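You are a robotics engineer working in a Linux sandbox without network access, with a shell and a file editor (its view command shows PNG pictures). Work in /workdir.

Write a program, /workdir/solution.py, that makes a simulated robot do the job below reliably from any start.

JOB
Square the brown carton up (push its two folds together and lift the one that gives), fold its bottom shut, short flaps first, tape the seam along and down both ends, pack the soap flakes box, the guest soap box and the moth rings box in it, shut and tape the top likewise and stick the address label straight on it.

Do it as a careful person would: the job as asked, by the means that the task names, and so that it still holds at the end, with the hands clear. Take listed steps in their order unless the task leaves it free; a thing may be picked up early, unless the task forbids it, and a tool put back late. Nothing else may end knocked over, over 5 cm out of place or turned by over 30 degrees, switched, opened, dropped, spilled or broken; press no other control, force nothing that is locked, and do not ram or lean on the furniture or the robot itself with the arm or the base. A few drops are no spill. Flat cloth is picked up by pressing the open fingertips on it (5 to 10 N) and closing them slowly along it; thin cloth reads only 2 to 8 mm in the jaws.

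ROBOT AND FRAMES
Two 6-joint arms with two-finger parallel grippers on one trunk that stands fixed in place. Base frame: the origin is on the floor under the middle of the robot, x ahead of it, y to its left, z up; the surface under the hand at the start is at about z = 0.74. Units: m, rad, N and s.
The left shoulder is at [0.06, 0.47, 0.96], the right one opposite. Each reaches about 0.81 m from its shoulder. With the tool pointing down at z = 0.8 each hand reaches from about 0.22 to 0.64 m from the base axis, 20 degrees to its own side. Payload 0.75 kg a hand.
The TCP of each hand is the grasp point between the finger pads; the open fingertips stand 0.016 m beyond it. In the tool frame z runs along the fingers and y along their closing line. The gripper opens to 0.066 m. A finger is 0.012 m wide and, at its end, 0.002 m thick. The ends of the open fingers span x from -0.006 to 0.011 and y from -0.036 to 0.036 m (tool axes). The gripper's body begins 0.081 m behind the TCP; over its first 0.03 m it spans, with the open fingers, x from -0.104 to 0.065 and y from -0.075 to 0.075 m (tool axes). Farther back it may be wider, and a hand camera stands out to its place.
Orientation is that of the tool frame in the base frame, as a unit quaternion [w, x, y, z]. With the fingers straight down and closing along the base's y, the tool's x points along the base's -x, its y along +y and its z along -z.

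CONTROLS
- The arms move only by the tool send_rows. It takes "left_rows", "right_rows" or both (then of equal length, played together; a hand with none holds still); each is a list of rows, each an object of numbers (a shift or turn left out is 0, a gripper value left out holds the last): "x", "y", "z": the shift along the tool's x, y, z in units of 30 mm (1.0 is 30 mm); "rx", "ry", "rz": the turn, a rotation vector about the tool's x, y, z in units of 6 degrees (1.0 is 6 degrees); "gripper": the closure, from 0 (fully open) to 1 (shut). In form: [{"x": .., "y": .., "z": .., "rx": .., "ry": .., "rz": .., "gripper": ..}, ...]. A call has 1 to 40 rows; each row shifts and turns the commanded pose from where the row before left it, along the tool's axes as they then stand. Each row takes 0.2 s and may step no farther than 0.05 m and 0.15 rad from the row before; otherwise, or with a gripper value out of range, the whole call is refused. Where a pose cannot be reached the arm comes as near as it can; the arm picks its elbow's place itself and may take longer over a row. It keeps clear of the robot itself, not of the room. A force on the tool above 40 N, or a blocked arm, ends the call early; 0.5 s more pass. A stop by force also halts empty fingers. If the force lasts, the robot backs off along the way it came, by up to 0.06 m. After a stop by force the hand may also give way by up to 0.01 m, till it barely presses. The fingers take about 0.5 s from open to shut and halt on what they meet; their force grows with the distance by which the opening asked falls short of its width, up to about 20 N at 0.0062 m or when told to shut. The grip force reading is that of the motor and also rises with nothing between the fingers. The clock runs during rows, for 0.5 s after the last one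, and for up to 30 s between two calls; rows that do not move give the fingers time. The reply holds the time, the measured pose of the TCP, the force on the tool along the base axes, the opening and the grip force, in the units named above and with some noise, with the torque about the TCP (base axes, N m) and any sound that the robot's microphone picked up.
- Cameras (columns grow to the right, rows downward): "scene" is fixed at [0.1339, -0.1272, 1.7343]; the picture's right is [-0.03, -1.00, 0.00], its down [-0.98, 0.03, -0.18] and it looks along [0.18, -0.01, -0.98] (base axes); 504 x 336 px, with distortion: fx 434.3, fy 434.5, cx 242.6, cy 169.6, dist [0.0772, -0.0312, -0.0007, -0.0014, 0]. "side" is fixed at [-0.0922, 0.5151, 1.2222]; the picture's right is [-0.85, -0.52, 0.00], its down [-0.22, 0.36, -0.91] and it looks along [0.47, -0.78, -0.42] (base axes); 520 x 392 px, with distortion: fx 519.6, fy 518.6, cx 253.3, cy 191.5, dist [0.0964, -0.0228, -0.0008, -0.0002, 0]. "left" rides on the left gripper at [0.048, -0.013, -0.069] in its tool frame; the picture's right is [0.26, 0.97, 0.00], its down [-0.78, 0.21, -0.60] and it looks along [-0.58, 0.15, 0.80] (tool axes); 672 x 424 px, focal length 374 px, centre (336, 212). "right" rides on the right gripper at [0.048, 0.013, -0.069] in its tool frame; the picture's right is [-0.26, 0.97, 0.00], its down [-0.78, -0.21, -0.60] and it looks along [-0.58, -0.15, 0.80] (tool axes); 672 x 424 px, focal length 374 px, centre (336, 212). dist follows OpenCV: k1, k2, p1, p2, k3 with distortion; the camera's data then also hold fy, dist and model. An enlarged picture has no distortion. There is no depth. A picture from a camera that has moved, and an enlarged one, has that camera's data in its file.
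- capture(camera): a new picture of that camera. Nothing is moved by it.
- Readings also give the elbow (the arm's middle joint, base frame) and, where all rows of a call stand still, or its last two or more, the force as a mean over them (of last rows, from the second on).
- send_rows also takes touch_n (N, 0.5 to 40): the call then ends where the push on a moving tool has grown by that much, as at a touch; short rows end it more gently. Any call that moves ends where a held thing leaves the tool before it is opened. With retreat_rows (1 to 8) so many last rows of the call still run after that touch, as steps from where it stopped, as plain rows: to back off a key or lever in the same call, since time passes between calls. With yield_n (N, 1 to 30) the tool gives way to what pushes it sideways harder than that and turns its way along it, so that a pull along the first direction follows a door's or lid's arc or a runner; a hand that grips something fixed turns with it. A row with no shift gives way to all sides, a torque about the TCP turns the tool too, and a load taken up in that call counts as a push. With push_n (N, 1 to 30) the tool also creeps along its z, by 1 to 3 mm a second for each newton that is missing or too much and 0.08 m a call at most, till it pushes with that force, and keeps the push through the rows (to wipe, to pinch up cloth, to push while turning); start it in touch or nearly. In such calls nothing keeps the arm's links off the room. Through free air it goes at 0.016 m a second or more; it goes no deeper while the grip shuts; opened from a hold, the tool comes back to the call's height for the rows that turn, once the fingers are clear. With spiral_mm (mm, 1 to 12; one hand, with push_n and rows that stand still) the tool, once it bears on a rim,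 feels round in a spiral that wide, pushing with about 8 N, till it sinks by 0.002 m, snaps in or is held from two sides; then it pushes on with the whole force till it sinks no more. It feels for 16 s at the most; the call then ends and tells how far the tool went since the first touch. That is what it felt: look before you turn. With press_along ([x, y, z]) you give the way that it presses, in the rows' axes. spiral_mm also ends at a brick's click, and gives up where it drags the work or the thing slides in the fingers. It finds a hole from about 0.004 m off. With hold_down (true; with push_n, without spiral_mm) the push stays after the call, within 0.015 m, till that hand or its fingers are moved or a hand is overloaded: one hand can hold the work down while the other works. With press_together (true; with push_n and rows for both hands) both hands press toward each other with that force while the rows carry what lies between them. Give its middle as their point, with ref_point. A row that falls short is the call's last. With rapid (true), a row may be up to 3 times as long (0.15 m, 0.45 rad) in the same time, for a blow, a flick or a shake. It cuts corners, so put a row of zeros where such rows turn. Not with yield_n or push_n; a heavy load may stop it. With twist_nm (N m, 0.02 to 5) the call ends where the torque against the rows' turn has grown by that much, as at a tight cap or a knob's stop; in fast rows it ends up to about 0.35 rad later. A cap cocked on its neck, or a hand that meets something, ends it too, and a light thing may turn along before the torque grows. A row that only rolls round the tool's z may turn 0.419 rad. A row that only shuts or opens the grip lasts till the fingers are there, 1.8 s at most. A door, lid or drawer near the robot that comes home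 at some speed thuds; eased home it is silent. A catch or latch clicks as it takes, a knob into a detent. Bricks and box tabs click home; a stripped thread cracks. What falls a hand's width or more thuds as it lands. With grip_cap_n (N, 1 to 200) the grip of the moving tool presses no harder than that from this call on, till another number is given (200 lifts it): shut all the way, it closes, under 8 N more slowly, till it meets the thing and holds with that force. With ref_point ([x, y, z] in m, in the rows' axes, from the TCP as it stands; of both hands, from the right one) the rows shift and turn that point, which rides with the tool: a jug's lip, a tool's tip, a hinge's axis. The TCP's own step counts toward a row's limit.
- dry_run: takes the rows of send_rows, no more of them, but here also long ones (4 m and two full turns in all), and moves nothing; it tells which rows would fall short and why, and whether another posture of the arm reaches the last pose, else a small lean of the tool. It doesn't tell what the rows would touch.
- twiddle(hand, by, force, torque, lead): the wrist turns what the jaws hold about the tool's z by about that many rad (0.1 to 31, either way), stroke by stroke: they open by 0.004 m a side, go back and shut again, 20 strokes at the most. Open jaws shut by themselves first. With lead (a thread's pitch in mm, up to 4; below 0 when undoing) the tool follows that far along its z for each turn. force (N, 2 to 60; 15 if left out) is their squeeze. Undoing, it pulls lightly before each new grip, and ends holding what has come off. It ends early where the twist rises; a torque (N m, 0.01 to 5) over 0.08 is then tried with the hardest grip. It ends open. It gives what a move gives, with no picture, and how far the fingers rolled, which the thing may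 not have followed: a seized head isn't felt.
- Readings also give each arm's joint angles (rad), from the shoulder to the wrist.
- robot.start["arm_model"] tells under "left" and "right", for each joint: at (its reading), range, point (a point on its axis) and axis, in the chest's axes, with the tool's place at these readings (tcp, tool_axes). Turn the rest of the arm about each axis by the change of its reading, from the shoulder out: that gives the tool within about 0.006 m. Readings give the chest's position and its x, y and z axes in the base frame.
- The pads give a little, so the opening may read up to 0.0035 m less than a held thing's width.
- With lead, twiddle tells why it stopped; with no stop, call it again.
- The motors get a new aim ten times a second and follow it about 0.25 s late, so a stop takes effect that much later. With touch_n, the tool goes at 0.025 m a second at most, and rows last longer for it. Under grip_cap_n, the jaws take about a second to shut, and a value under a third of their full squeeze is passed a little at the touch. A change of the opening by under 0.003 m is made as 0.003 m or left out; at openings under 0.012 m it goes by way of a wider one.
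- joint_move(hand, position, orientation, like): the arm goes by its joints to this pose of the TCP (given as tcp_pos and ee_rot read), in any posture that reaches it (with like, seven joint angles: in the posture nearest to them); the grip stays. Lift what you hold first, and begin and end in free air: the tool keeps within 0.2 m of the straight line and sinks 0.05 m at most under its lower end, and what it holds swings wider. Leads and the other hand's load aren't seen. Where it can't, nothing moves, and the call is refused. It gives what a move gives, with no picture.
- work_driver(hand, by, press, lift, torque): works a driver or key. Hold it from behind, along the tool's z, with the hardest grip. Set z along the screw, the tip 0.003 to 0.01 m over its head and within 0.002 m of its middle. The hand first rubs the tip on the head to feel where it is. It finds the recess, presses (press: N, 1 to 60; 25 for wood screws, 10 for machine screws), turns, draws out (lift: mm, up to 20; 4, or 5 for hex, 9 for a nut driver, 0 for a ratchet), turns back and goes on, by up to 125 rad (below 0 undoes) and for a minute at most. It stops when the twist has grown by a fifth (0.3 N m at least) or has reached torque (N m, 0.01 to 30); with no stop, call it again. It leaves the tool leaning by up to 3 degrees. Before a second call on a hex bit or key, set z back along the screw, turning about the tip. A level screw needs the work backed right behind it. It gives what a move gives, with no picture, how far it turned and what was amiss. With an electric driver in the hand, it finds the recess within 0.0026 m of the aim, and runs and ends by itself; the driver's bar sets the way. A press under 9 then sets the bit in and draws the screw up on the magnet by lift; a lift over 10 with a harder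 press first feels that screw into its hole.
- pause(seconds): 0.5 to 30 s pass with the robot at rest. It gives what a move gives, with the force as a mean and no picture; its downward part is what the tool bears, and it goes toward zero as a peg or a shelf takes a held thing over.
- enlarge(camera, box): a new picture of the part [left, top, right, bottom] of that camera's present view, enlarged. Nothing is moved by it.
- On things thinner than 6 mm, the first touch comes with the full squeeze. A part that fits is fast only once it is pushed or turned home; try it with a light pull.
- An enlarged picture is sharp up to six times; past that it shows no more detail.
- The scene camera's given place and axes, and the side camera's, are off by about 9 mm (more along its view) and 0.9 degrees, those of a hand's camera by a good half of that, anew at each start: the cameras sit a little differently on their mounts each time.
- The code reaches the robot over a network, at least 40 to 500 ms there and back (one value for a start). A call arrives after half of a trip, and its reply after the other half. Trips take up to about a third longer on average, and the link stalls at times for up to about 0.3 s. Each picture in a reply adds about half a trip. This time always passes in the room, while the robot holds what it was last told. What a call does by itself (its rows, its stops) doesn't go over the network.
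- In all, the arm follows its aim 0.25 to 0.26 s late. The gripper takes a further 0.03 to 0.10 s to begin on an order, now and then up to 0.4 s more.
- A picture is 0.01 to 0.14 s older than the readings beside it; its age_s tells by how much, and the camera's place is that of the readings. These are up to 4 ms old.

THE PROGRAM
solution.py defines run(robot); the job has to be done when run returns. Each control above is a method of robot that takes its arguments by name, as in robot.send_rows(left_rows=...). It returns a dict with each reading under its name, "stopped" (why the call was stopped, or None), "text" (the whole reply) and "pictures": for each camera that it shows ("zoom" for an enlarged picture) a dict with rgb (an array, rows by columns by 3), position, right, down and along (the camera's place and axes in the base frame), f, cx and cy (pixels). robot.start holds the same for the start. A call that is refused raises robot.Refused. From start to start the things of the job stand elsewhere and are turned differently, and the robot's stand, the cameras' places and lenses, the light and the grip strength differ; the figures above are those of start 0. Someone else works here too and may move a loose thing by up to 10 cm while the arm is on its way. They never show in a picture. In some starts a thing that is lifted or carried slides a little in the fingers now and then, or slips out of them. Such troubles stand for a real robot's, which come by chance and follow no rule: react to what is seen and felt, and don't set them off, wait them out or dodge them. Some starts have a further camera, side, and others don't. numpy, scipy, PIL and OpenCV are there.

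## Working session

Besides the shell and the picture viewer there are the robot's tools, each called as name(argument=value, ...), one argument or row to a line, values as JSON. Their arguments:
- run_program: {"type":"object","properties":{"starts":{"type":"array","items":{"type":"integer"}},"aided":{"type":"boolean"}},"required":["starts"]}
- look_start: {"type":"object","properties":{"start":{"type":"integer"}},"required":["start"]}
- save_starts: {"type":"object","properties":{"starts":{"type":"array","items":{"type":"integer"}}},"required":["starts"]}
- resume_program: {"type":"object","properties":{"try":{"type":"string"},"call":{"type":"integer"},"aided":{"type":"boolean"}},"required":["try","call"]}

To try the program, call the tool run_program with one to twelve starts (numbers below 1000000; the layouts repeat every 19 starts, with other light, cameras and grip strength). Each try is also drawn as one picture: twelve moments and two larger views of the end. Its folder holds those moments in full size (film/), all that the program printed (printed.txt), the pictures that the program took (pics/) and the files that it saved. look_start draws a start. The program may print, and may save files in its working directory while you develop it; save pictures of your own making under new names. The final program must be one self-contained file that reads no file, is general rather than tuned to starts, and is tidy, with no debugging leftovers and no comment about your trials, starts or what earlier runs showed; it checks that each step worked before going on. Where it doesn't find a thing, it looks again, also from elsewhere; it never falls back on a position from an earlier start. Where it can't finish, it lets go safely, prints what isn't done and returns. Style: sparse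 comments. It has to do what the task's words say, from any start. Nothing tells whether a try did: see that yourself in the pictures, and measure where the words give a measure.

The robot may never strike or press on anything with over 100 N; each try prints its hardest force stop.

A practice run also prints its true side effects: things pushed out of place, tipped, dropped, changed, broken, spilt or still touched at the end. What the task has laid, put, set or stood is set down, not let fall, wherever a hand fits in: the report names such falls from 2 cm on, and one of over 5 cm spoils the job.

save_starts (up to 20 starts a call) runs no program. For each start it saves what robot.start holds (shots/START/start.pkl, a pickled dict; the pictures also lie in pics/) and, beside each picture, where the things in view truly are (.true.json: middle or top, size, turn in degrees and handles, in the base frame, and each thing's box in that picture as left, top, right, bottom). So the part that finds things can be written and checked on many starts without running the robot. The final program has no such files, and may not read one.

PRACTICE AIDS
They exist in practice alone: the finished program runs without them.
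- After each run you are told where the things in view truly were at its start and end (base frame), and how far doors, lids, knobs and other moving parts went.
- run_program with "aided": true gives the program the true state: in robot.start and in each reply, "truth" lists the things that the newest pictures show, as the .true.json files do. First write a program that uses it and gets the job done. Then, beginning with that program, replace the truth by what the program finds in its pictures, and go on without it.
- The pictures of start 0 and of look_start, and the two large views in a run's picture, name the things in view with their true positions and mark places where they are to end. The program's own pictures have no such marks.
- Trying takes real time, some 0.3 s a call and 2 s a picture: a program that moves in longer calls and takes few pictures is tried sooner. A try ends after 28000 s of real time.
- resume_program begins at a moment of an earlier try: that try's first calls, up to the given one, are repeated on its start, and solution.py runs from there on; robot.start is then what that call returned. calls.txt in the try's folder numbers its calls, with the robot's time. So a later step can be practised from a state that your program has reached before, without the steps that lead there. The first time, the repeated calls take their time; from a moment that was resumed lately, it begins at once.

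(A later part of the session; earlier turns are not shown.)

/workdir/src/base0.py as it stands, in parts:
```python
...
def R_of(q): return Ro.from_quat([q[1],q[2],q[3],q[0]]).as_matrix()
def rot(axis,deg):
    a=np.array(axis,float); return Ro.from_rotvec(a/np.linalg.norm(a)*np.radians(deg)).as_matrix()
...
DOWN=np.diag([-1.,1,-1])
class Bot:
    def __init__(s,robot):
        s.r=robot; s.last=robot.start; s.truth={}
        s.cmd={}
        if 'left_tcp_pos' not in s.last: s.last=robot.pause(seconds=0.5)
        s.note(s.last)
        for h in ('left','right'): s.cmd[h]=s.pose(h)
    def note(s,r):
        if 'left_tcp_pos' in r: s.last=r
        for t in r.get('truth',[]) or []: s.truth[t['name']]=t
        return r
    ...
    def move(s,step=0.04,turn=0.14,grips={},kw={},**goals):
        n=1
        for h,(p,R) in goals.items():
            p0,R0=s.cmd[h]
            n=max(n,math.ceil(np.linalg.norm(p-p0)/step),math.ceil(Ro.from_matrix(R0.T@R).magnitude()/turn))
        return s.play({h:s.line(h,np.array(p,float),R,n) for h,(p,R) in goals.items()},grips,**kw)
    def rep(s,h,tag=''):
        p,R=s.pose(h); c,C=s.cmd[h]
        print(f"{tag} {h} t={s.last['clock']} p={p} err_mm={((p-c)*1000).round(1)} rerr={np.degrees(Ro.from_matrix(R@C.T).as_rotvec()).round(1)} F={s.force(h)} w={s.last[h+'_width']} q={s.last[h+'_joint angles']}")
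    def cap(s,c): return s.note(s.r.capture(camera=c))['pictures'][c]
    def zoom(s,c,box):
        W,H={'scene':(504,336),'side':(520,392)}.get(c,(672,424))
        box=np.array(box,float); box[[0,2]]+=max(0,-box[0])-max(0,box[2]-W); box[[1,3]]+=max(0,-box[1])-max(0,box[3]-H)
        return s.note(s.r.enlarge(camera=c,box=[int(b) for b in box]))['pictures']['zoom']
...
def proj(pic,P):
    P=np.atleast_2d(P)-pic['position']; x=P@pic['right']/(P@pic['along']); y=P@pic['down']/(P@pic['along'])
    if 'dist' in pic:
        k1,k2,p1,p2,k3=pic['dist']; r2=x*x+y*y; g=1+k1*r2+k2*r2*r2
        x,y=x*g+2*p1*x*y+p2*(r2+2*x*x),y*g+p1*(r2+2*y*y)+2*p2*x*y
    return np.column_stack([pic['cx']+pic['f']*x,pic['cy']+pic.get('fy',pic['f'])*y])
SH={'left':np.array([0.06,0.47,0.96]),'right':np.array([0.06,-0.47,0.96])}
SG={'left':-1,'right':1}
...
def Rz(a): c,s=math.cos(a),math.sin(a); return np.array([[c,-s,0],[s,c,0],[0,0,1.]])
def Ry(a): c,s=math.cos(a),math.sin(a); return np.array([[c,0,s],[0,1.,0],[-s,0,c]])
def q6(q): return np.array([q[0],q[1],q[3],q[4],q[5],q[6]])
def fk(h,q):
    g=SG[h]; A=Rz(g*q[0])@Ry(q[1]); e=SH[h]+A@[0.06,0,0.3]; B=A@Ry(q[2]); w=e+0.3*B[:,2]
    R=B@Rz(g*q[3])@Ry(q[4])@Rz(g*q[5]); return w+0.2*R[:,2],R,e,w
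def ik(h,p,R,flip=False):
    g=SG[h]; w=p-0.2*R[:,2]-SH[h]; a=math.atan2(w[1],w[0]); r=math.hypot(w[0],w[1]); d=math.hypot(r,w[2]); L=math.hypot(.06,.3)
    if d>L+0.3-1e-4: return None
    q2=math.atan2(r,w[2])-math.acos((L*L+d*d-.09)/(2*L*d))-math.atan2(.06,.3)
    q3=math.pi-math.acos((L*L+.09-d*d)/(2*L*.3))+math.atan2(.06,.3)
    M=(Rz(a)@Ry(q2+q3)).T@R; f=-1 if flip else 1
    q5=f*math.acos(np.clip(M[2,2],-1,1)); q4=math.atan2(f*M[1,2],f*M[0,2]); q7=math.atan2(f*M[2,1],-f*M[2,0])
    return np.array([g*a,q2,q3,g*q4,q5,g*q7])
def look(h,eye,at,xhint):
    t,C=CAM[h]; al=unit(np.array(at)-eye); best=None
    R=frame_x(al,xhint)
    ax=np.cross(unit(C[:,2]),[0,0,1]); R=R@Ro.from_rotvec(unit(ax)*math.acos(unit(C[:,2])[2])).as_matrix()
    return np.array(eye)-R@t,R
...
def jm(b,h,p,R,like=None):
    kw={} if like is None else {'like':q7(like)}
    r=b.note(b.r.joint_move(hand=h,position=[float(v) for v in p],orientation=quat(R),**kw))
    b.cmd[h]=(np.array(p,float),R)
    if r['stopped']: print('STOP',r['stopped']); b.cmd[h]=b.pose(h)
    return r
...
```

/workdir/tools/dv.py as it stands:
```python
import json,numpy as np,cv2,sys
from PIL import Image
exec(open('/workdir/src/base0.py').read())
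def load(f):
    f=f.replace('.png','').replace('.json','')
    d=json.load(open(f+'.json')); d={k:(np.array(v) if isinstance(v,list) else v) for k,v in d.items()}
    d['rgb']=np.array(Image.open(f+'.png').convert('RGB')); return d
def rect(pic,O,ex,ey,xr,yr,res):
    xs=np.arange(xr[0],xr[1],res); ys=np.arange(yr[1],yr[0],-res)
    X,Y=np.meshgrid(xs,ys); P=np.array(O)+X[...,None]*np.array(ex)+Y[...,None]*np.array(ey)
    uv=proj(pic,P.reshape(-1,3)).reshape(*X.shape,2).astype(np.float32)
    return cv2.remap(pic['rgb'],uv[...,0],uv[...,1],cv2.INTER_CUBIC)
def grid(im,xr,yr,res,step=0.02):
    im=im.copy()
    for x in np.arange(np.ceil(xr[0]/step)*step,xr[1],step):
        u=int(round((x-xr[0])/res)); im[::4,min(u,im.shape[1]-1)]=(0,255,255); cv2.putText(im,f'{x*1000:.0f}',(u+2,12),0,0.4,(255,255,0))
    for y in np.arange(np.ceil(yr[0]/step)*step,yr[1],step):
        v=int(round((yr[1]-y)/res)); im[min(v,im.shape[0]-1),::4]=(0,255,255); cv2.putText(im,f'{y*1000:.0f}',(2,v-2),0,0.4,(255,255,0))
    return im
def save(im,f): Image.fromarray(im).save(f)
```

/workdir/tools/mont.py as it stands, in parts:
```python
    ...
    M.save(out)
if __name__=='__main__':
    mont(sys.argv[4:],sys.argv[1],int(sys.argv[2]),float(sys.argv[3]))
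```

View /workdir/view/a.png

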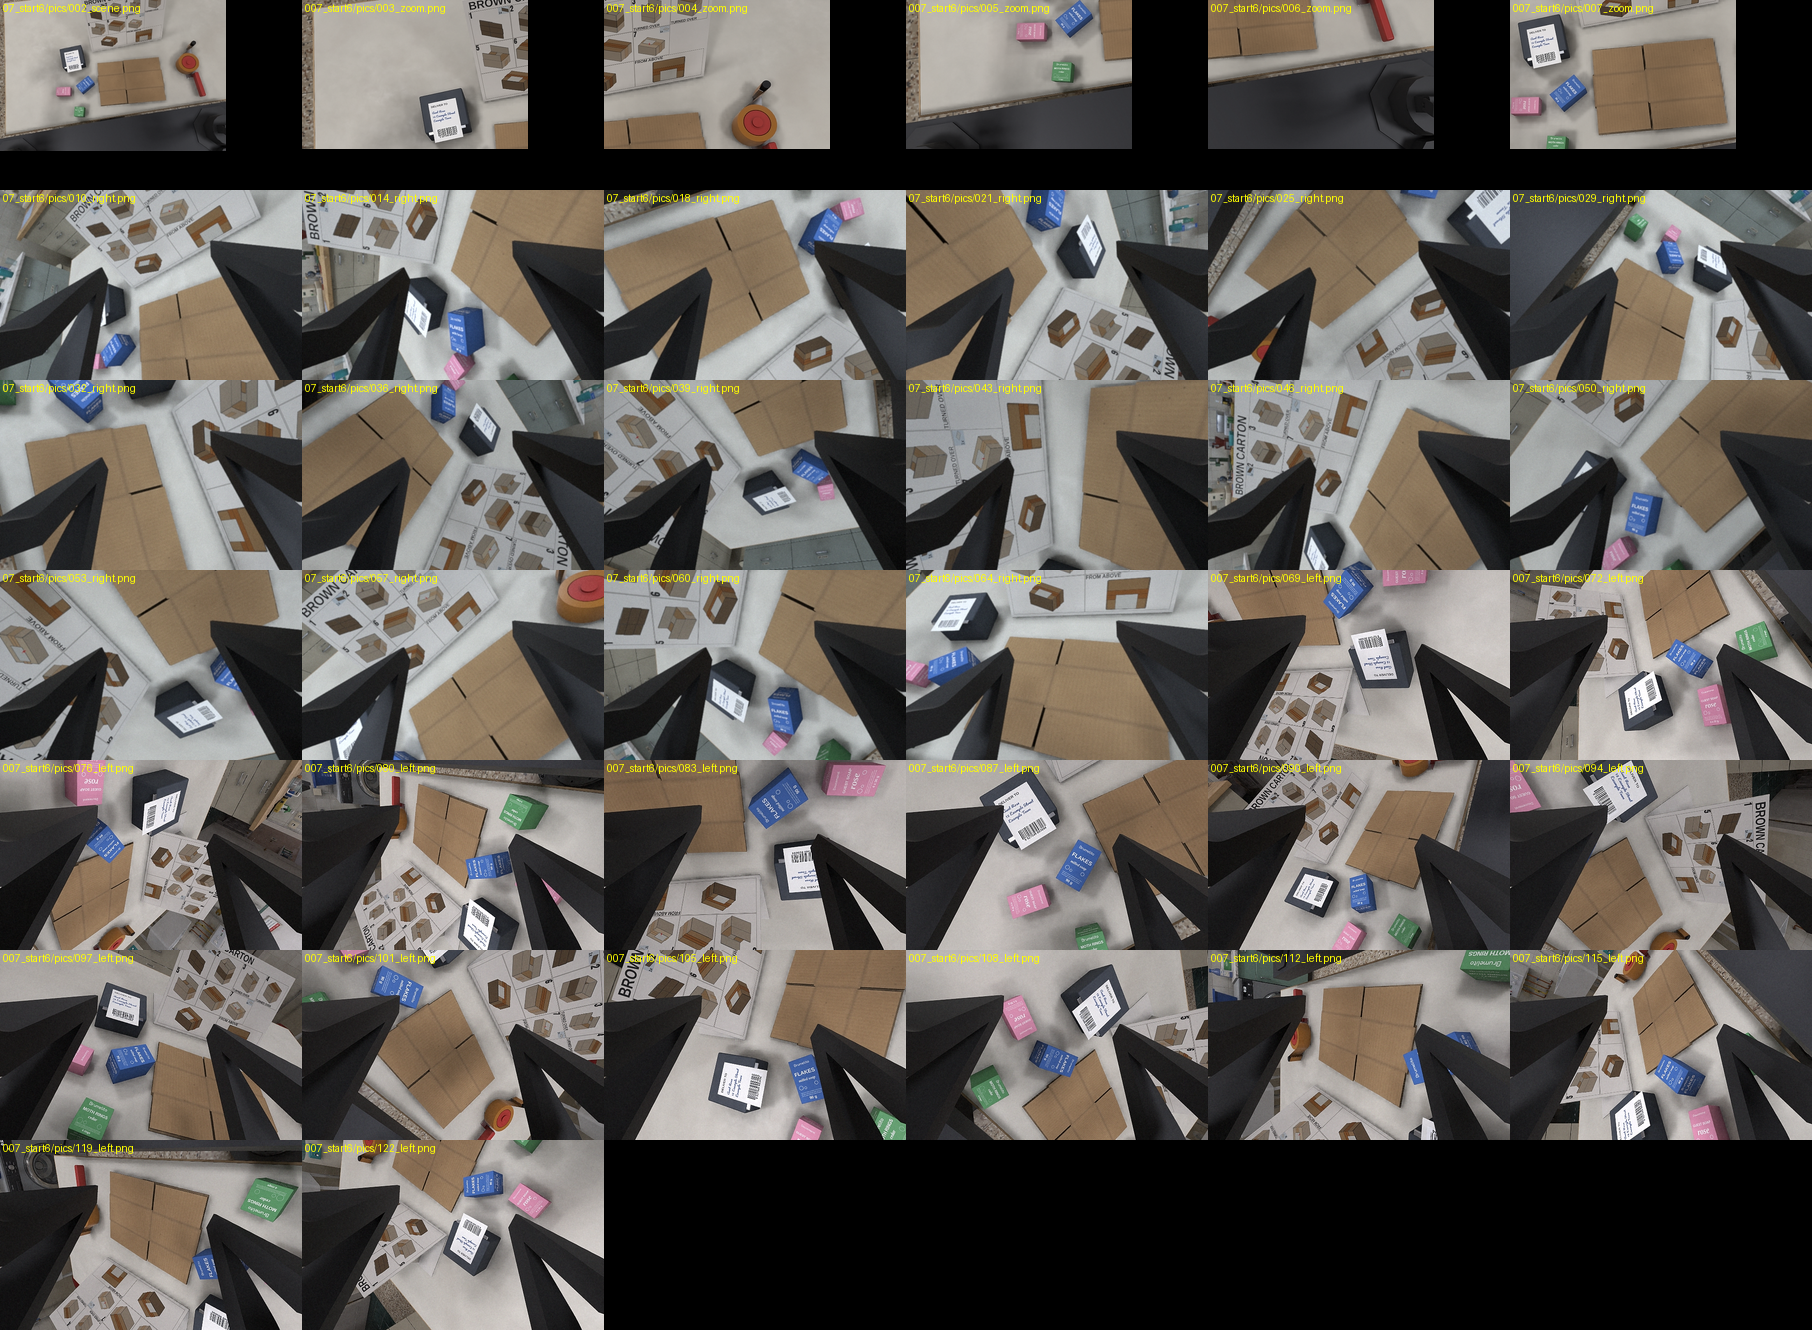

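```bash
cd /workdir; cat > tools/ba.py <<'E'
exec(open('/workdir/tools/dv.py').read())
from scipy.optimize import least_squares
import scipy.sparse as sp, scipy.sparse.linalg as spl, time
def norm_xy(pic,uv):
    x=(uv[:,0]-pic['cx'])/pic['f']; y=(uv[:,1]-pic['cy'])/pic.get('fy',pic['f'])
    if 'dist' in pic:
        K=np.eye(3); return cv2.undistortPoints(np.column_stack([x,y])[:,None].astype(np.float64),K,np.array(pic['dist'],float))[:,0]
    return np.column_stack([x,y])
def camR(p):
    u,_,v=np.linalg.svd(np.column_stack([p['right'],p['down'],p['along']])); return u@v
def feats(pic):
    g=cv2.cvtColor(pic['rgb'],cv2.COLOR_RGB2GRAY)
    k,d=cv2.SIFT_create(1500,contrastThreshold=0.02).detectAndCompute(g,None)
    uv=np.array([a.pt for a in k])+0.25; d=np.sqrt(d/(d.sum(1,keepdims=True)+1e-6))
    return norm_xy(pic,uv),d.astype(np.float32)
def tri(Cs,Ds):
    A=np.zeros((3,3)); b=np.zeros(3)
    for c,d in zip(Cs,Ds):
        M=np.eye(3)-np.outer(d,d); A+=M; b+=M@c
    return np.linalg.solve(A+1e-9*np.eye(3),b)
def tracks(pics):
    F=[feats(p) for p in pics]; par={}
    def find(a):
        while par.setdefault(a,a)!=a: par[a]=par[par[a]]; a=par[a]
        return a
    rays=[]
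    for p,(x,d) in zip(pics,F):
        r=np.column_stack([x,np.ones(len(x))])@camR(p).T; rays.append(r/np.linalg.norm(r,axis=1,keepdims=True))
    for i in range(len(pics)):
        for j in range(i):
            base=pics[j]['position']-pics[i]['position']
            S=F[i][1]@F[j][1].T; o=np.argsort(-S,axis=1)[:,:2]; a=np.arange(len(S))
            d1=np.sqrt(np.maximum(0,2-2*S[a,o[:,0]])); d2=np.sqrt(np.maximum(0,2-2*S[a,o[:,1]]))
            ok=(d1<0.8*d2)&(np.argmax(S,axis=0)[o[:,0]]==a); a=a[ok]; c=o[ok,0]
            if len(a)<12 or np.linalg.norm(base)<0.01: continue
            u,v=rays[i][a],rays[j][c]; uv=(u*v).sum(1); den=1-uv**2+1e-9
            s=((u@base)-uv*(v@base))/den; t=(uv*(u@base)-(v@base))/den
            P=pics[i]['position']+s[:,None]*u; Q=pics[j]['position']+t[:,None]*v
            ok=(s>0.12)&(t>0.12)&(np.linalg.norm(P-Q,axis=1)<0.1*np.minimum(s,t)+0.02)&(abs(P[:,2]-0.85)<0.22)&(P[:,0]>0.15)&(P[:,0]<0.95)
            a,c=a[ok],c[ok]
            if len(a)<12: continue
            E,m=cv2.findEssentialMat(F[i][0][a],F[j][0][c],np.eye(3),cv2.RANSAC,0.999,1.0/374)
            if m is None or m.sum()<12: continue
            for x,y in zip(a[m[:,0]>0],c[m[:,0]>0]): par[find((i,x))]=find((j,y))
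    G={}
    for k in list(par): G.setdefault(find(k),[]).append(k)
    obs=[];X=[]
    for g in G.values():
        if len(g)<3 or len({i for i,_ in g})<len(g): continue
        P=tri([pics[i]['position'] for i,_ in g],[rays[i][x] for i,x in g])
        if not(0.65<P[2]<1.1): continue
        for i,x in g: obs.append((i,len(X),*F[i][0][x]))
        X.append(P)
    return np.array(obs),np.array(X)
def skew(v):
    S=np.zeros((len(v),3,3)); S[:,0,1]=-v[:,2];S[:,0,2]=v[:,1];S[:,1,0]=v[:,2];S[:,1,2]=-v[:,0];S[:,2,0]=-v[:,1];S[:,2,1]=v[:,0]; return S
def ba(pics,cid,obs,X):
    n=max(cid)+1; first=[cid.index(k) for k in range(n)]
    C=np.array([pics[i]['position'] for i in first]); R=np.array([camR(pics[i]) for i in first]); C0=C.copy(); R0=R.copy()
    ci=np.array(cid)[obs[:,0].astype(int)]; pi=obs[:,1].astype(int); f=np.array([min(p['f'],900) for p in pics])[obs[:,0].astype(int)]; m=len(obs)
    for it in range(45):
        d=X[pi]-C[ci]; c=np.einsum('nij,ni->nj',R[ci],d); r=(c[:,:2]/c[:,2:]-obs[:,2:])*f[:,None]; e=np.linalg.norm(r,axis=1)
        k=max(0.7,30*0.8**it); w=1/np.sqrt(1+(e/k)**2)**(1 if it<25 else 2)
        Jc=np.zeros((m,2,3)); Jc[:,0,0]=Jc[:,1,1]=1/c[:,2]; Jc[:,:,2]=-c[:,:2]/c[:,2:]**2; Jc*=(f*w)[:,None,None]
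        JX=Jc@R[ci].transpose(0,2,1); J=np.concatenate([-JX,JX@skew(d),JX],axis=2)
        cols=np.concatenate([ci[:,None]*6+np.arange(6),6*n+pi[:,None]*3+np.arange(3)],axis=1)
        A=sp.csr_matrix((J.ravel(),(np.repeat(np.arange(2*m),9),np.repeat(cols,2,axis=0).ravel())),shape=(2*m,6*n+X.size))
        pw=np.r_[np.tile([1/0.02]*3+[1/0.1]*3,n),np.full(X.size,10.)]**2
        pr=np.r_[np.column_stack([C-C0,Ro.from_matrix(R@R0.transpose(0,2,1)).as_rotvec()]).ravel(),np.zeros(X.size)]
        dx=spl.spsolve((A.T@A+sp.diags(pw)).tocsc(),-A.T@(r*w[:,None]).ravel()-pw*pr)
        dc=dx[:6*n].reshape(n,6); C+=dc[:,:3]; R=Ro.from_rotvec(dc[:,3:]).as_matrix()@R; X=X+dx[6*n:].reshape(-1,3)
    print('median',np.median(e),'in',(e<1.5).mean(),'per cam',[int(((ci==k)&(e<1.5)).sum()) for k in range(n)])
    return C,R,X,[int(((ci==k)&(e<1.5)).sum()) for k in range(n)]
if __name__=='__main__':
    log,truth=pickle.load(open(sys.argv[1]+'/cal.pkl','rb'))
    pics=[l[2] for l in log]; cid=[0]*6+list(range(1,len(pics)-5))
    t=time.time(); obs,X=tracks(pics); print(len(obs),len(X),time.time()-t)
    C,R,X,N=ba(pics,cid,obs,X)
    pickle.dump((C,R,X,N,cid),open(sys.argv[1]+'/ba.pkl','wb'))
    for k in range(len(C)):
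        p=pics[cid.index(k)]; print(k,log[cid.index(k)][0],N[k],((C[k]-p['position'])*1000).round(1),np.degrees(Ro.from_matrix(R[k]@camR(p).T).as_rotvec()).round(1),np.degrees(Ro.from_matrix(camR(p).T@R[k]).as_rotvec()).round(1))
E
python3 tools/ba.py runs/007_start6;python3 tools/ba.py runs/007_start15
```

```text
5883 1126 8.938036441802979
median 0.25947482410781875 in 0.8864524902260751 per cam [390, 362, 230, 121, 243, 148, 162, 123, 321, 289, 128, 249, 132, 229, 272, 253, 195, 103, 84, 76, 105, 75, 61, 125, 106, 135, 68, 132, 72, 26, 50, 68, 82]
0 scene 390 [-8.9  1.1 -6.8] [ 0.2 -2.2  0.3] [ 2.1 -0.6 -0.2]
1 right 362 [ 3.7 -3.2 -3. ] [ 4.6  1.8 -3.6] [ 0.4 -2.2  5.7]
2 right 230 [ 3.5 -5.3  0.1] [ 2.9  0.9 -4.8] [ 1.6 -1.4  5.3]
3 right 121 [ 4.6  1.7 11.1] [ 1.   3.3 -3.6] [ 1.9 -0.7  4.6]
4 right 243 [7.2 0.1 9. ] [ 2.6  4.5 -3.1] [ 0.7 -1.4  5.8]
5 right 148 [0.8 2.4 8.6] [ 1.2  2.1 -3.4] [ 2.2 -2.3  2.7]
6 right 162 [ 7.5 -0.2  8.7] [ 2.6  4.1 -2.4] [ 2.2 -0.8  4.9]
7 right 123 [ 4.2 -0.5  7.6] [ 3.7  3.6 -3.7] [ 1.4 -3.8  4.9]
8 right 321 [4.6 2.  9.2] [ 3.   3.8 -2.5] [ 1.8 -0.6  5.1]
9 right 289 [-0.5  1.7  3.1] [ 1.5  2.2 -4.1] [ 0.2 -0.9  4.8]
10 right 128 [0.7 1.7 3.1] [ 2.7  0.1 -4.9] [ 0.2 -1.3  5.4]
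11 right 249 [ 2.7 -3.3 -0.5] [ 3.6  0.5 -4.8] [ 1.5 -1.6  5.5]
12 right 132 [ 3.7 -1.5 -1.2] [ 2.6  0.  -3.3] [-0.4 -1.   4.1]
13 right 229 [0.7 2.1 6.1] [ 1.3  1.6 -4.3] [ 0.4 -0.8  4.7]
14 right 272 [ 3.4 -1.7 -1.7] [ 3.4 -0.5 -3.6] [ 0.1 -0.8  4.9]
15 right 253 [ 1.2 -2.5  1.3] [ 2.7  1.6 -4.9] [ 0.3 -1.7  5.5]
16 right 195 [ 8.4 -6.5 -0.3] [ 4.   1.1 -4. ] [ 0.2 -1.1  5.6]
17 left 103 [-5.1 -1.2 -0.7] [ 0.3 -0.5  1.8] [-1.1  1.2 -1.1]
18 left 84 [-0.9 -0.2 -3.2] [-0.2  0.1  1.2] [-0.7 -0.3 -1. ]
19 left 76 [-5.9 -2.7 -4.8] [-0.8 -1.1  1.7] [ 0.5  2.  -0.5]
20 left 105 [-1.9 -2.6 -2.3] [ 0.3 -0.   1.3] [-1.1  0.4 -0.7]
21 left 75 [ 0.1 -0.3 -1.7] [ 0.  -0.8  2. ] [-1.   1.2 -1.5]
22 left 61 [-3.   7.  -2.1] [-0.9 -0.8  1.6] [ 1.   0.1 -1.7]
23 left 125 [-0.3  2.  -6.8] [-0.8 -0.2  1. ] [ 0.4 -0.6 -1.2]
24 left 106 [-8.3  2.7 -4.2] [-0.7 -1.1  1.8] [ 0.9  1.8 -0.9]
25 left 135 [-0.9  2.4 -7.8] [-1.3 -1.2  0.9] [ 1.3  0.7 -1.3]
26 left 68 [-5.3  2.7 -3. ] [-0.7 -1.   1.8] [ 0.9  1.5 -1.2]
27 left 132 [ 0.5  6.2 -2.1] [-0.8 -0.3  1.3] [ 0.2 -0.4 -1.5]
28 left 72 [-8.2  1.6 -6. ] [-0.8 -1.4  1.7] [ 0.9  1.9 -1.1]
29 left 26 [-2.7 -0.7 -1.3] [ 0.4 -0.3  1.5] [-1.4  0.4 -0.6]
30 left 50 [-0.3 -0.9 -3.7] [-0.1 -0.   1. ] [-0.7 -0.4 -0.7]
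31 left 68 [-1.  -2.5 -3.5] [ 0.2 -0.3  1.6] [-1.3  0.5 -0.7]
32 left 82 [-4.5 -1.5 -1.3] [ 0.3 -0.   1.6] [-1.1  0.4 -1.1]
8439 1484 19.59743046760559
median 0.2545651585502376 in 0.8850574712643678 per cam [311, 273, 187, 228, 210, 176, 174, 322, 290, 169, 249, 119, 214, 292, 205, 205, 144, 204, 253, 330, 226, 175, 240, 220, 262, 220, 181, 157, 220, 206, 218, 275, 314]
0 scene 311 [ 7.2  1.7 -7.1] [-0.2 -0.3  0.4] [ 0.3 -0.3 -0.3]
1 right 273 [ 1.2 -3.7 -1.3] [ 2.3  1.5 -1.4] [-0.6 -0.8  2.9]
2 right 187 [ 2.7  1.4 10.4] [ 2.5  1.  -1.1] [1.3 1.5 2.1]
3 right 228 [ 5.  -0.8  7.6] [ 2.3  0.9 -2. ] [-0.3  0.5  3.1]
4 right 210 [-1.6  1.6  9.3] [1.9 1.7 0.2] [2.5 0.2 0.2]
5 right 176 [ 4.7 -2.3  8.2] [ 2.7  0.3 -1.5] [1.4 1.6 2.2]
6 right 174 [ 2.4 -0.6  8.2] [ 2.6  1.4 -1.4] [ 1.2 -1.8  2.4]
7 right 322 [ 2.4 -0.9  8.3] [ 2.9  0.2 -1.2] [0.8 1.6 2.5]
8 right 290 [-1.2  0.4  2.8] [ 2.2  1.3 -0.6] [-1.1  0.9  2.1]
9 right 169 [-0.8  1.   1.3] [ 2.2  1.1 -1.5] [-0.9  0.5  2.6]
10 right 249 [-1.4 -2.  -1.6] [ 1.6  1.1 -2.2] [0.4 0.3 2.9]
11 right 119 [3.  0.9 0.4] [ 1.2  1.7 -0.5] [-1.8  0.6  1.1]
12 right 214 [-0.2  1.1  4.3] [ 2.1  1.3 -0.7] [-0.9  1.2  2.1]
13 right 292 [ 1.2 -0.4 -1.7] [ 1.4  1.4 -1.5] [-1.3  0.8  2. ]
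14 right 205 [-0.2 -1.3  0.9] [ 2.   1.4 -1.5] [-1.  -0.1  2.7]
15 right 205 [-0.3 -0.7 10.5] [ 2.3  1.8 -0.5] [ 2.2 -0.3  1.9]
16 right 144 [-2.   1.2  3.5] [ 1.1  1.9 -1.5] [1.6 0.8 2. ]
17 left 204 [-0.7  4.3 -6. ] [ 0.3 -1.4  0.9] [-1.1 -1.3  0.2]
18 left 253 [-3.1 -5.1  1.4] [ 0.7 -0.6  0. ] [0.4 0.1 0.8]
19 left 330 [ 1.7  1.7 -3.7] [-0.  -1.4  0.7] [-1.3 -0.5  0.5]
20 left 226 [ 3.5  2.1 -1.4] [ 0.  -1.1  0.1] [-1.1  0.1  0.2]
21 left 175 [-7.2  2.8 -5.9] [ 0.8 -1.   0.2] [ 0.5 -1.1  0.1]
22 left 240 [-4.6  1.1 -9.1] [ 0.7 -1.3  0.4] [-0.2 -1.4  0.6]
23 left 220 [-5.5 -4.6 -0.1] [ 0.6 -0.7  0.1] [0.7 0.2 0.6]
24 left 262 [-3.3 -3.9 -8.2] [ 1.1 -0.6  0.6] [ 0.8 -0.9  0.6]
25 left 220 [-4.3 -5.6 -2. ] [ 0.7 -0.6  0.1] [ 0.8 -0.   0.5]
26 left 181 [-5.6 -5.4 -2.4] [ 0.6 -0.6  0.1] [0.7 0.2 0.4]
27 left 157 [ 2.8  2.3 -4. ] [-0.2 -1.4  0.7] [-1.4 -0.4  0.6]
28 left 220 [ 0.7  3.  -6.7] [ 0.3 -1.4  0.9] [-1.2 -1.1  0.5]
29 left 206 [ 3.3  1.6 -4.5] [-0.  -1.4  0.6] [-1.4 -0.4  0.5]
30 left 218 [-0.6  4.  -3. ] [-0.1 -1.4  0.6] [-1.3 -0.8  0.2]
31 left 275 [ 0.6  2.8 -4.7] [-0.1 -1.4  0.9] [-1.3 -0.8  0.4]
32 left 314 [ 0.9  2.1 -4.2] [-0.  -1.4  0.8] [-1.3 -0.8  0.6]
```

```bash
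cd /workdir; cat > tools/kfit.py <<'E'
exec(open('/workdir/tools/ba.py').read().split("if __name__")[0])
def chain(h,q):
    g=SG[h]; A=Rz(g*q[0])@Ry(q[1]); e=SH[h]+A@[0.06,0,0.3]; B=A@Ry(q[2]); w=e+0.3*B[:,2]
    B2=B@Rz(g*q[3]); R=B2@Ry(q[4])@Rz(g*q[5])
    ax=[np.array([0,0,g*1.]),A[:,1],A[:,1],g*B[:,2],B2[:,1],g*R[:,2]]; pt=[SH[h],SH[h],e,w,w,w]
    ms=[(0.8,(SH[h]+0.3*(A@[0,0,1])*0.7),1),(0.32,e+0.105*B[:,2],2),(0.41,e+0.25*B[:,2],3),(0.115,w+0.042*R[:,2],4),(0.55,w+0.08*R[:,2]-0.012*R[:,0],5)]
    tau=np.array([sum(np.cross(c-pt[j],[0,0,-9.81*m])@ax[j] for m,c,k in ms if k>=j) for j in range(6)])
    return w+0.2*R[:,2],R,tau
def fit(run,use):
    log,truth=pickle.load(open(run+'/cal.pkl','rb')); C,R,X,N,cid=pickle.load(open(run+'/ba.pkl','rb'))
    D=[]
    for k in range(1,len(C)):
        h,rd,p=log[cid.index(k)]
        if N[k]<60: continue
        q=q6(rd[h+'_joint angles']); P=np.array(rd[h+'_tcp_pos']); Q=R_of(rd[h+'_ee_rot'])
        qq=ik(h,P,Q); 
        D.append((h,qq,Q.T@(p['position']-P),Q.T@camR(p),C[k],R[k],chain(h,qq)[2],q))
    def res(x,full=False):
        G=Ro.from_rotvec(x[:3]).as_matrix(); out=[]
        for h,q,t,M,c,r,tau,_ in D:
            y=x[7:31] if h=='left' else x[31:55]
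            dq=y[:6]+y[12:18]*tau*use[0]+y[18:24]*np.tanh(tau/0.03)*use[1]
            P,Q,_=chain(h,q+dq); cp=P+Q@(t+y[6:9]); cR=Q@Ro.from_rotvec(y[9:12]).as_matrix()@M
            c0=np.array([0.4,0,0.9]); c2=c0+G@(c-c0)*(1+x[6])+x[3:6]
            out.append(np.r_[(c2-cp)/0.0007,Ro.from_matrix(G@r@cR.T).as_rotvec()/0.002])
        if full: return np.array(out)
        pr=np.r_[[0.05]*6,[0.004]*3,[0.008]*3,[0.01,0.01,0.01,0.03,0.03,0.05],[0.01]*6]
        return np.r_[np.ravel(out),x[7:31]/pr,x[31:55]/pr]
    s=least_squares(res,np.zeros(55),loss='soft_l1',f_scale=2); x=s.x; o=res(x,True)
    print(run,use,'cost',s.cost,'rms mm',(o[:,:3].std(0)*0.7).round(2),'deg',np.degrees(o[:,3:].std(0)*0.002).round(2),'gauge',np.degrees(x[:3]).round(2),x[3:7])
    for h,y in (('left',x[7:31]),('right',x[31:55])):
        print(' ',h,'off',np.degrees(y[:6]).round(2),'mount',(y[6:9]*1000).round(1),np.degrees(y[9:12]).round(2),'flex',np.degrees(y[12:18]).round(2),'play',np.degrees(y[18:]).round(2))
    return x,D,o,X
if __name__=='__main__':
  for run in sys.argv[1:]:
    for use in ((0,0),(1,0),(0,1),(1,1)): x,D,o,X=fit(run,use)
    print(np.array([d[6] for d in D]).std(0),np.array([d[6] for d in D]).mean(0), np.abs(np.array([d[1]-d[7] for d in D])).max(0))
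E
python3 tools/kfit.py runs/007_start6 runs/007_start15
```

```text
runs/007_start6 (0, 0) cost 31.07087427538275 rms mm [0.35 0.37 0.57] deg [0.06 0.08 0.03] gauge [ 0.17  0.95 -1.06] [-0.0036 -0.006  -0.0025  0.0109]
  left off [ 0.15 -0.12  0.17 -0.13 -0.06  1.1 ] mount [-2.5 -1.7  0.3] [-0.06  0.15 -0.  ] flex [ 0. -0.  0.  0. -0.  0.] play [ 0. -0.  0. -0. -0. -0.]
  right off [-1.01 -0.41  0.5   2.69  0.47  4.29] mount [ 3.6 -3.3 -5.5] [-0.52  0.53  0.14] flex [0. 0. 0. 0. 0. 0.] play [0. 0. 0. 0. 0. 0.]
runs/007_start6 (1, 0) cost 29.554709149140013 rms mm [0.34 0.36 0.58] deg [0.05 0.07 0.03] gauge [ 0.18  0.94 -1.04] [-0.0035 -0.0057 -0.0024  0.011 ]
  left off [ 0.13 -0.13  0.1  -0.14 -0.07  1.09] mount [-2.4 -1.8  0.1] [-0.05  0.16  0.  ] flex [-0.    0.    0.02  0.12  0.03 -0.01] play [-0. -0.  0. -0.  0. -0.]
  right off [-1.   -0.38  0.5   2.7   0.5   4.28] mount [ 3.5 -3.4 -5.3] [-0.51  0.5   0.13] flex [-0.   -0.   -0.01 -0.14 -0.02  0.73] play [0. 0. 0. 0. 0. 0.]
runs/007_start6 (0, 1) cost 29.744389857514168 rms mm [0.34 0.37 0.58] deg [0.05 0.07 0.03] gauge [ 0.18  0.94 -1.05] [-0.0035 -0.0058 -0.0024  0.011 ]
  left off [ 0.14 -0.11  0.17 -0.15 -0.07  1.1 ] mount [-2.4 -1.8  0.2] [-0.05  0.16  0.  ] flex [ 0.  0. -0. -0.  0.  0.] play [-0.   -0.    0.01  0.03  0.01 -0.01]
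  right off [-1.   -0.4   0.47  2.7   0.49  4.29] mount [ 3.5 -3.3 -5.4] [-0.52  0.5   0.13] flex [-0.  0.  0.  0.  0. -0.] play [-0.   -0.02  0.02 -0.04 -0.    0.02]
runs/007_start6 (1, 1) cost 29.48659722031207 rms mm [0.34 0.36 0.58] deg [0.05 0.07 0.03] gauge [ 0.18  0.94 -1.04] [-0.0035 -0.0057 -0.0024  0.011 ]
  left off [ 0.13 -0.12  0.1  -0.15 -0.07  1.09] mount [-2.4 -1.8  0.1] [-0.05  0.16  0.  ] flex [-0.    0.    0.02  0.07  0.04  0.12] play [-0.   -0.    0.    0.01 -0.   -0.01]
  right off [-0.99 -0.36  0.48  2.7   0.5   4.28] mount [ 3.5 -3.3 -5.3] [-0.51  0.5   0.13] flex [-0.   -0.01 -0.01 -0.07 -0.09  0.81] play [ 0.   -0.01  0.02 -0.03  0.01 -0.01]
[0.     1.779  0.2746 0.2535 0.1477 0.0328] [0.     4.0558 3.1982 0.0408 0.0042 0.0071] [0.0033 0.0033 0.0034 0.006  0.0052 0.0062]
runs/007_start15 (0, 0) cost 25.89712907112912 rms mm [0.32 0.33 0.42] deg [0.06 0.07 0.04] gauge [-0.19  0.71 -0.82] [-0.0007 -0.0059 -0.0013  0.0046]
  left off [ 0.03  0.22 -0.08  0.   -0.35 -0.76] mount [-5.6  2.6 -0. ] [ 0.16 -0.03  0.01] flex [-0.  0. -0.  0. -0.  0.] play [ 0. -0. -0.  0. -0.  0.]
  right off [-1.06 -0.21  0.    2.83 -0.02  0.56] mount [ 3.1 -1.1 -5.7] [0.07 0.14 0.04] flex [0. 0. 0. 0. 0. 0.] play [0. 0. 0. 0. 0. 0.]
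runs/007_start15 (1, 0) cost 19.690539604046222 rms mm [0.3  0.32 0.38] deg [0.04 0.05 0.03] gauge [-0.23  0.67 -0.84] [-0.0004 -0.0064 -0.001   0.0047]
  left off [ 0.04  0.26  0.05 -0.01 -0.33 -0.74] mount [-5.9  2.7  0.2] [ 0.12 -0.07  0.01] flex [-0.   -0.01 -0.05 -0.38 -0.28 -1.07] play [ 0. -0. -0.  0.  0. -0.]
  right off [-1.11 -0.25 -0.21  2.76 -0.02  0.52] mount [ 3.3 -0.9 -5.9] [0.07 0.18 0.04] flex [-0.    0.01  0.06  0.22  0.11  1.05] play [0. 0. 0. 0. 0. 0.]
runs/007_start15 (0, 1) cost 21.17246099573952 rms mm [0.3  0.32 0.4 ] deg [0.04 0.05 0.03] gauge [-0.22  0.68 -0.83] [-0.0005 -0.0062 -0.001   0.0047]
  left off [ 0.03  0.21 -0.09  0.   -0.32 -0.74] mount [-5.8  2.7  0.1] [ 0.12 -0.07  0.  ] flex [ 0.  0.  0. -0. -0. -0.] play [-0.    0.01 -0.   -0.1  -0.04 -0.04]
  right off [-1.09 -0.2  -0.03  2.77 -0.01  0.53] mount [ 3.3 -0.9 -5.8] [0.08 0.17 0.04] flex [-0. -0. -0. -0. -0. -0.] play [ 0.   -0.01 -0.    0.05  0.01  0.04]
runs/007_start15 (1, 1) cost 19.3550572284257 rms mm [0.29 0.32 0.38] deg [0.04 0.05 0.03] gauge [-0.23  0.67 -0.84] [-0.0004 -0.0065 -0.001   0.0047]
  left off [ 0.04  0.25  0.05 -0.02 -0.33 -0.74] mount [-5.9  2.7  0.2] [ 0.12 -0.07  0.01] flex [ 0.   -0.01 -0.05 -0.63 -0.38 -0.67] play [-0.    0.01  0.    0.08  0.02 -0.02]
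  right off [-1.11 -0.25 -0.17  2.75 -0.02  0.52] mount [ 3.3 -0.9 -5.9] [0.07 0.18 0.04] flex [0.   0.01 0.05 0.14 0.19 0.14] play [-0.   -0.01 -0.01  0.03 -0.01  0.05]
[0.     1.8935 0.2831 0.2774 0.1466 0.0373] [ 0.      4.0947  3.1769  0.0117 -0.0188  0.0118] [0.0024 0.0045 0.0065 0.0049 0.0029 0.006 ]
```

```bash
cd /workdir; cat > src/e1.py <<'E'
def run(robot):
    b=Bot(robot)
    b.move(right=(np.array([0.3,-0.16,1.0]),DOWN),left=(np.array([0.3,0.25,1.05]),DOWN))
    p,R=look('left',np.array([0.3,0.15,1.05]),np.array([0.3,-0.16,1.05]),(-1,0,0))
    jm(b,'left',p,R); log=[]
    def shot():
        b.note(robot.pause(seconds=1))
        log.append(({k:v for k,v in b.last.items() if k not in('pictures','truth')},b.zoom('left',[190,110,500,310])))
    shot()
    b.move(right=(b.cmd['right'][0],rot((0,0,1),-90)@DOWN)); shot()
    b.move(right=b.cmd['right'],grips={'right':1}); shot()
    pickle.dump(log,open('fing.pkl','wb'))
E
cat src/base0.py src/e1.py > solution.py
```

```text
(no output)
```

run_program(
  starts=[15],
  aided=true,
)

```text
start 15: the program ran to its end; ended at 14 s after 10 calls; force stops 0; side effects: none; picture: runs/008_start15/film.png
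truly, at the start (base frame, m): brown carton middle [0.433, -0.082, 0.742], turned -91.0 degrees; soap flakes box middle [0.406, 0.098, 0.77], turned -177.0 degrees; brown carton inside top [0.391, -0.082, 0.818], turned -91.0 degrees; guest soap box middle [0.454, 0.224, 0.76], turned -83.0 degrees; moth rings box middle [0.334, 0.135, 0.771], turned -84.0 degrees; address label middle [0.548, 0.181, 0.815], turned -94.0 degrees; brown carton left bottom flap middle [0.351, -0.051, 0.748], turned to 0.0 degrees (shut 90.0, open 0.0); brown carton front bottom flap middle [0.346, -0.081, 0.742], turned to 0.0 degrees (shut 90.0, open 0.0); brown carton back bottom flap middle [0.345, -0.231, 0.751], turned to 0.0 degrees (shut 90.0, open 0.0); brown carton left wall middle [0.433, -0.052, 0.748], turned to 2.0 degrees (shut 90.0, open 0.0); brown carton back wall middle [0.431, -0.232, 0.751], turned to 178.0 degrees (shut 90.0, open 0.0); brown carton right bottom flap middle [0.349, -0.261, 0.744], turned to -0.0 degrees (shut 90.0, open 0.0); brown carton right wall middle [0.431, -0.262, 0.744], turned to 2.0 degrees (shut 90.0, open 0.0); brown carton left top flap middle [0.516, -0.053, 0.748], turned to 0.0 degrees (shut 90.0, open 0.0); brown carton front top flap middle [0.519, -0.083, 0.742], turned to 0.0 degrees (shut 90.0, open 0.0); brown carton back top flap middle [0.518, -0.233, 0.751], turned to 0.0 degrees (shut 90.0, open 0.0)
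truly, at the end (base frame, m): brown carton middle [0.433, -0.082, 0.742], turned -91.0 degrees; soap flakes box middle [0.406, 0.098, 0.77], turned -177.0 degrees; brown carton inside top [0.391, -0.082, 0.818], turned -91.0 degrees; guest soap box middle [0.454, 0.224, 0.76], turned -83.0 degrees; moth rings box middle [0.334, 0.135, 0.771], turned -84.0 degrees; address label middle [0.548, 0.181, 0.815], turned -94.0 degrees; brown carton back bottom flap middle [0.345, -0.231, 0.751], turned to 0.0 degrees (shut 90.0, open 0.0); brown carton front bottom flap middle [0.346, -0.081, 0.742], turned to 0.0 degrees (shut 90.0, open 0.0); brown carton left bottom flap middle [0.351, -0.051, 0.748], turned to 0.0 degrees (shut 90.0, open 0.0); brown carton right bottom flap middle [0.349, -0.261, 0.744], turned to -0.0 degrees (shut 90.0, open 0.0); brown carton back wall middle [0.431, -0.232, 0.751], turned to 178.0 degrees (shut 90.0, open 0.0); brown carton left wall middle [0.433, -0.052, 0.748], turned to 2.0 degrees (shut 90.0, open 0.0); brown carton right wall middle [0.431, -0.262, 0.744], turned to 2.0 degrees (shut 90.0, open 0.0); brown carton back top flap middle [0.518, -0.233, 0.751], turned to 0.0 degrees (shut 90.0, open 0.0); brown carton front top flap middle [0.519, -0.083, 0.742], turned to 0.0 degrees (shut 90.0, open 0.0); brown carton left top flap middle [0.516, -0.053, 0.748], turned to 0.0 degrees (shut 90.0, open 0.0)
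truly, parts that move: brown carton left bottom flap turns from 90 (shut) to 0 (open) degrees: 0 at the start, 0 to 0 on the way, 0 at the end; brown carton front bottom flap turns from 90 (shut) to 0 (open) degrees: 0 at the start, 0 to 0 on the way, 0 at the end; brown carton back bottom flap turns from 90 (shut) to 0 (open) degrees: 0 at the start, 0 to 0 on the way, 0 at the end; brown carton left wall turns from 90 (shut) to 0 (open) degrees: 2 at the start, 2 to 2 on the way, 2 at the end; brown carton back wall turns from 90 (shut) to 0 (open) degrees: 178 at the start, 178 to 178 on the way, 178 at the end; brown carton right bottom flap turns from 90 (shut) to 0 (open) degrees: -0 at the start, -0 to -0 on the way, -0 at the end; brown carton right wall turns from 90 (shut) to 0 (open) degrees: 2 at the start, 2 to 2 on the way, 2 at the end; brown carton left top flap turns from 90 (shut) to 0 (open) degrees: 0 at the start, 0 to 0 on the way, 0 at the end
```

```bash
cd /workdir; cat > tools/t1.py <<'E'
exec(open('/workdir/tools/kfit.py').read().rsplit("if __name__",1)[0])
cal={}
for s in (6,15):
    x,_,_,_=fit(f'/workdir/runs/007_start{s}',(0,0)); cal[s]={'left':x[7:19].round(5).tolist(),'right':x[31:43].round(5).tolist()}
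json.dump(cal,open('/workdir/cal_dev.json','w'))
c=cal[15]
def true(h,rd):
    P=np.array(rd[h+'_tcp_pos']); Q=R_of(rd[h+'_ee_rot']); return P,Q,*fk(h,ik(h,P,Q)+c[h][:6])[:2]
out=[]
for k,(rd,p) in enumerate(pickle.load(open('/workdir/runs/008_start15/fing.pkl','rb'))):
    P,Q,Pt,Qt=true('left',rd); y=np.array(c['left'])
    M=Qt@Ro.from_rotvec(y[9:12]).as_matrix()@Q.T@camR(p); p['position']=Pt+Qt@(Q.T@(p['position']-P)+y[6:9]); p['right'],p['down'],p['along']=M.T
    _,_,Pt,Qt=true('right',rd); xr=(-0.12,0.09); yr=(-0.22,0.03)
    if k==0: O=Pt+Qt[:,1]*0.045; im=rect(p,O,Qt[:,0],Qt[:,2],xr,yr,0.00035)
    else: xr=(-0.105,0.105); im=rect(p,Pt,Qt[:,1],Qt[:,2],xr,yr,0.00035)
    im=(255*(im/255.)**0.55).astype(np.uint8)
    out.append(grid(im,xr,yr,0.00035)[:,:598])
save(np.hstack(out),'/workdir/view/a.png')
E
python3 tools/t1.py >/dev/null
```

```text
(no output)
```

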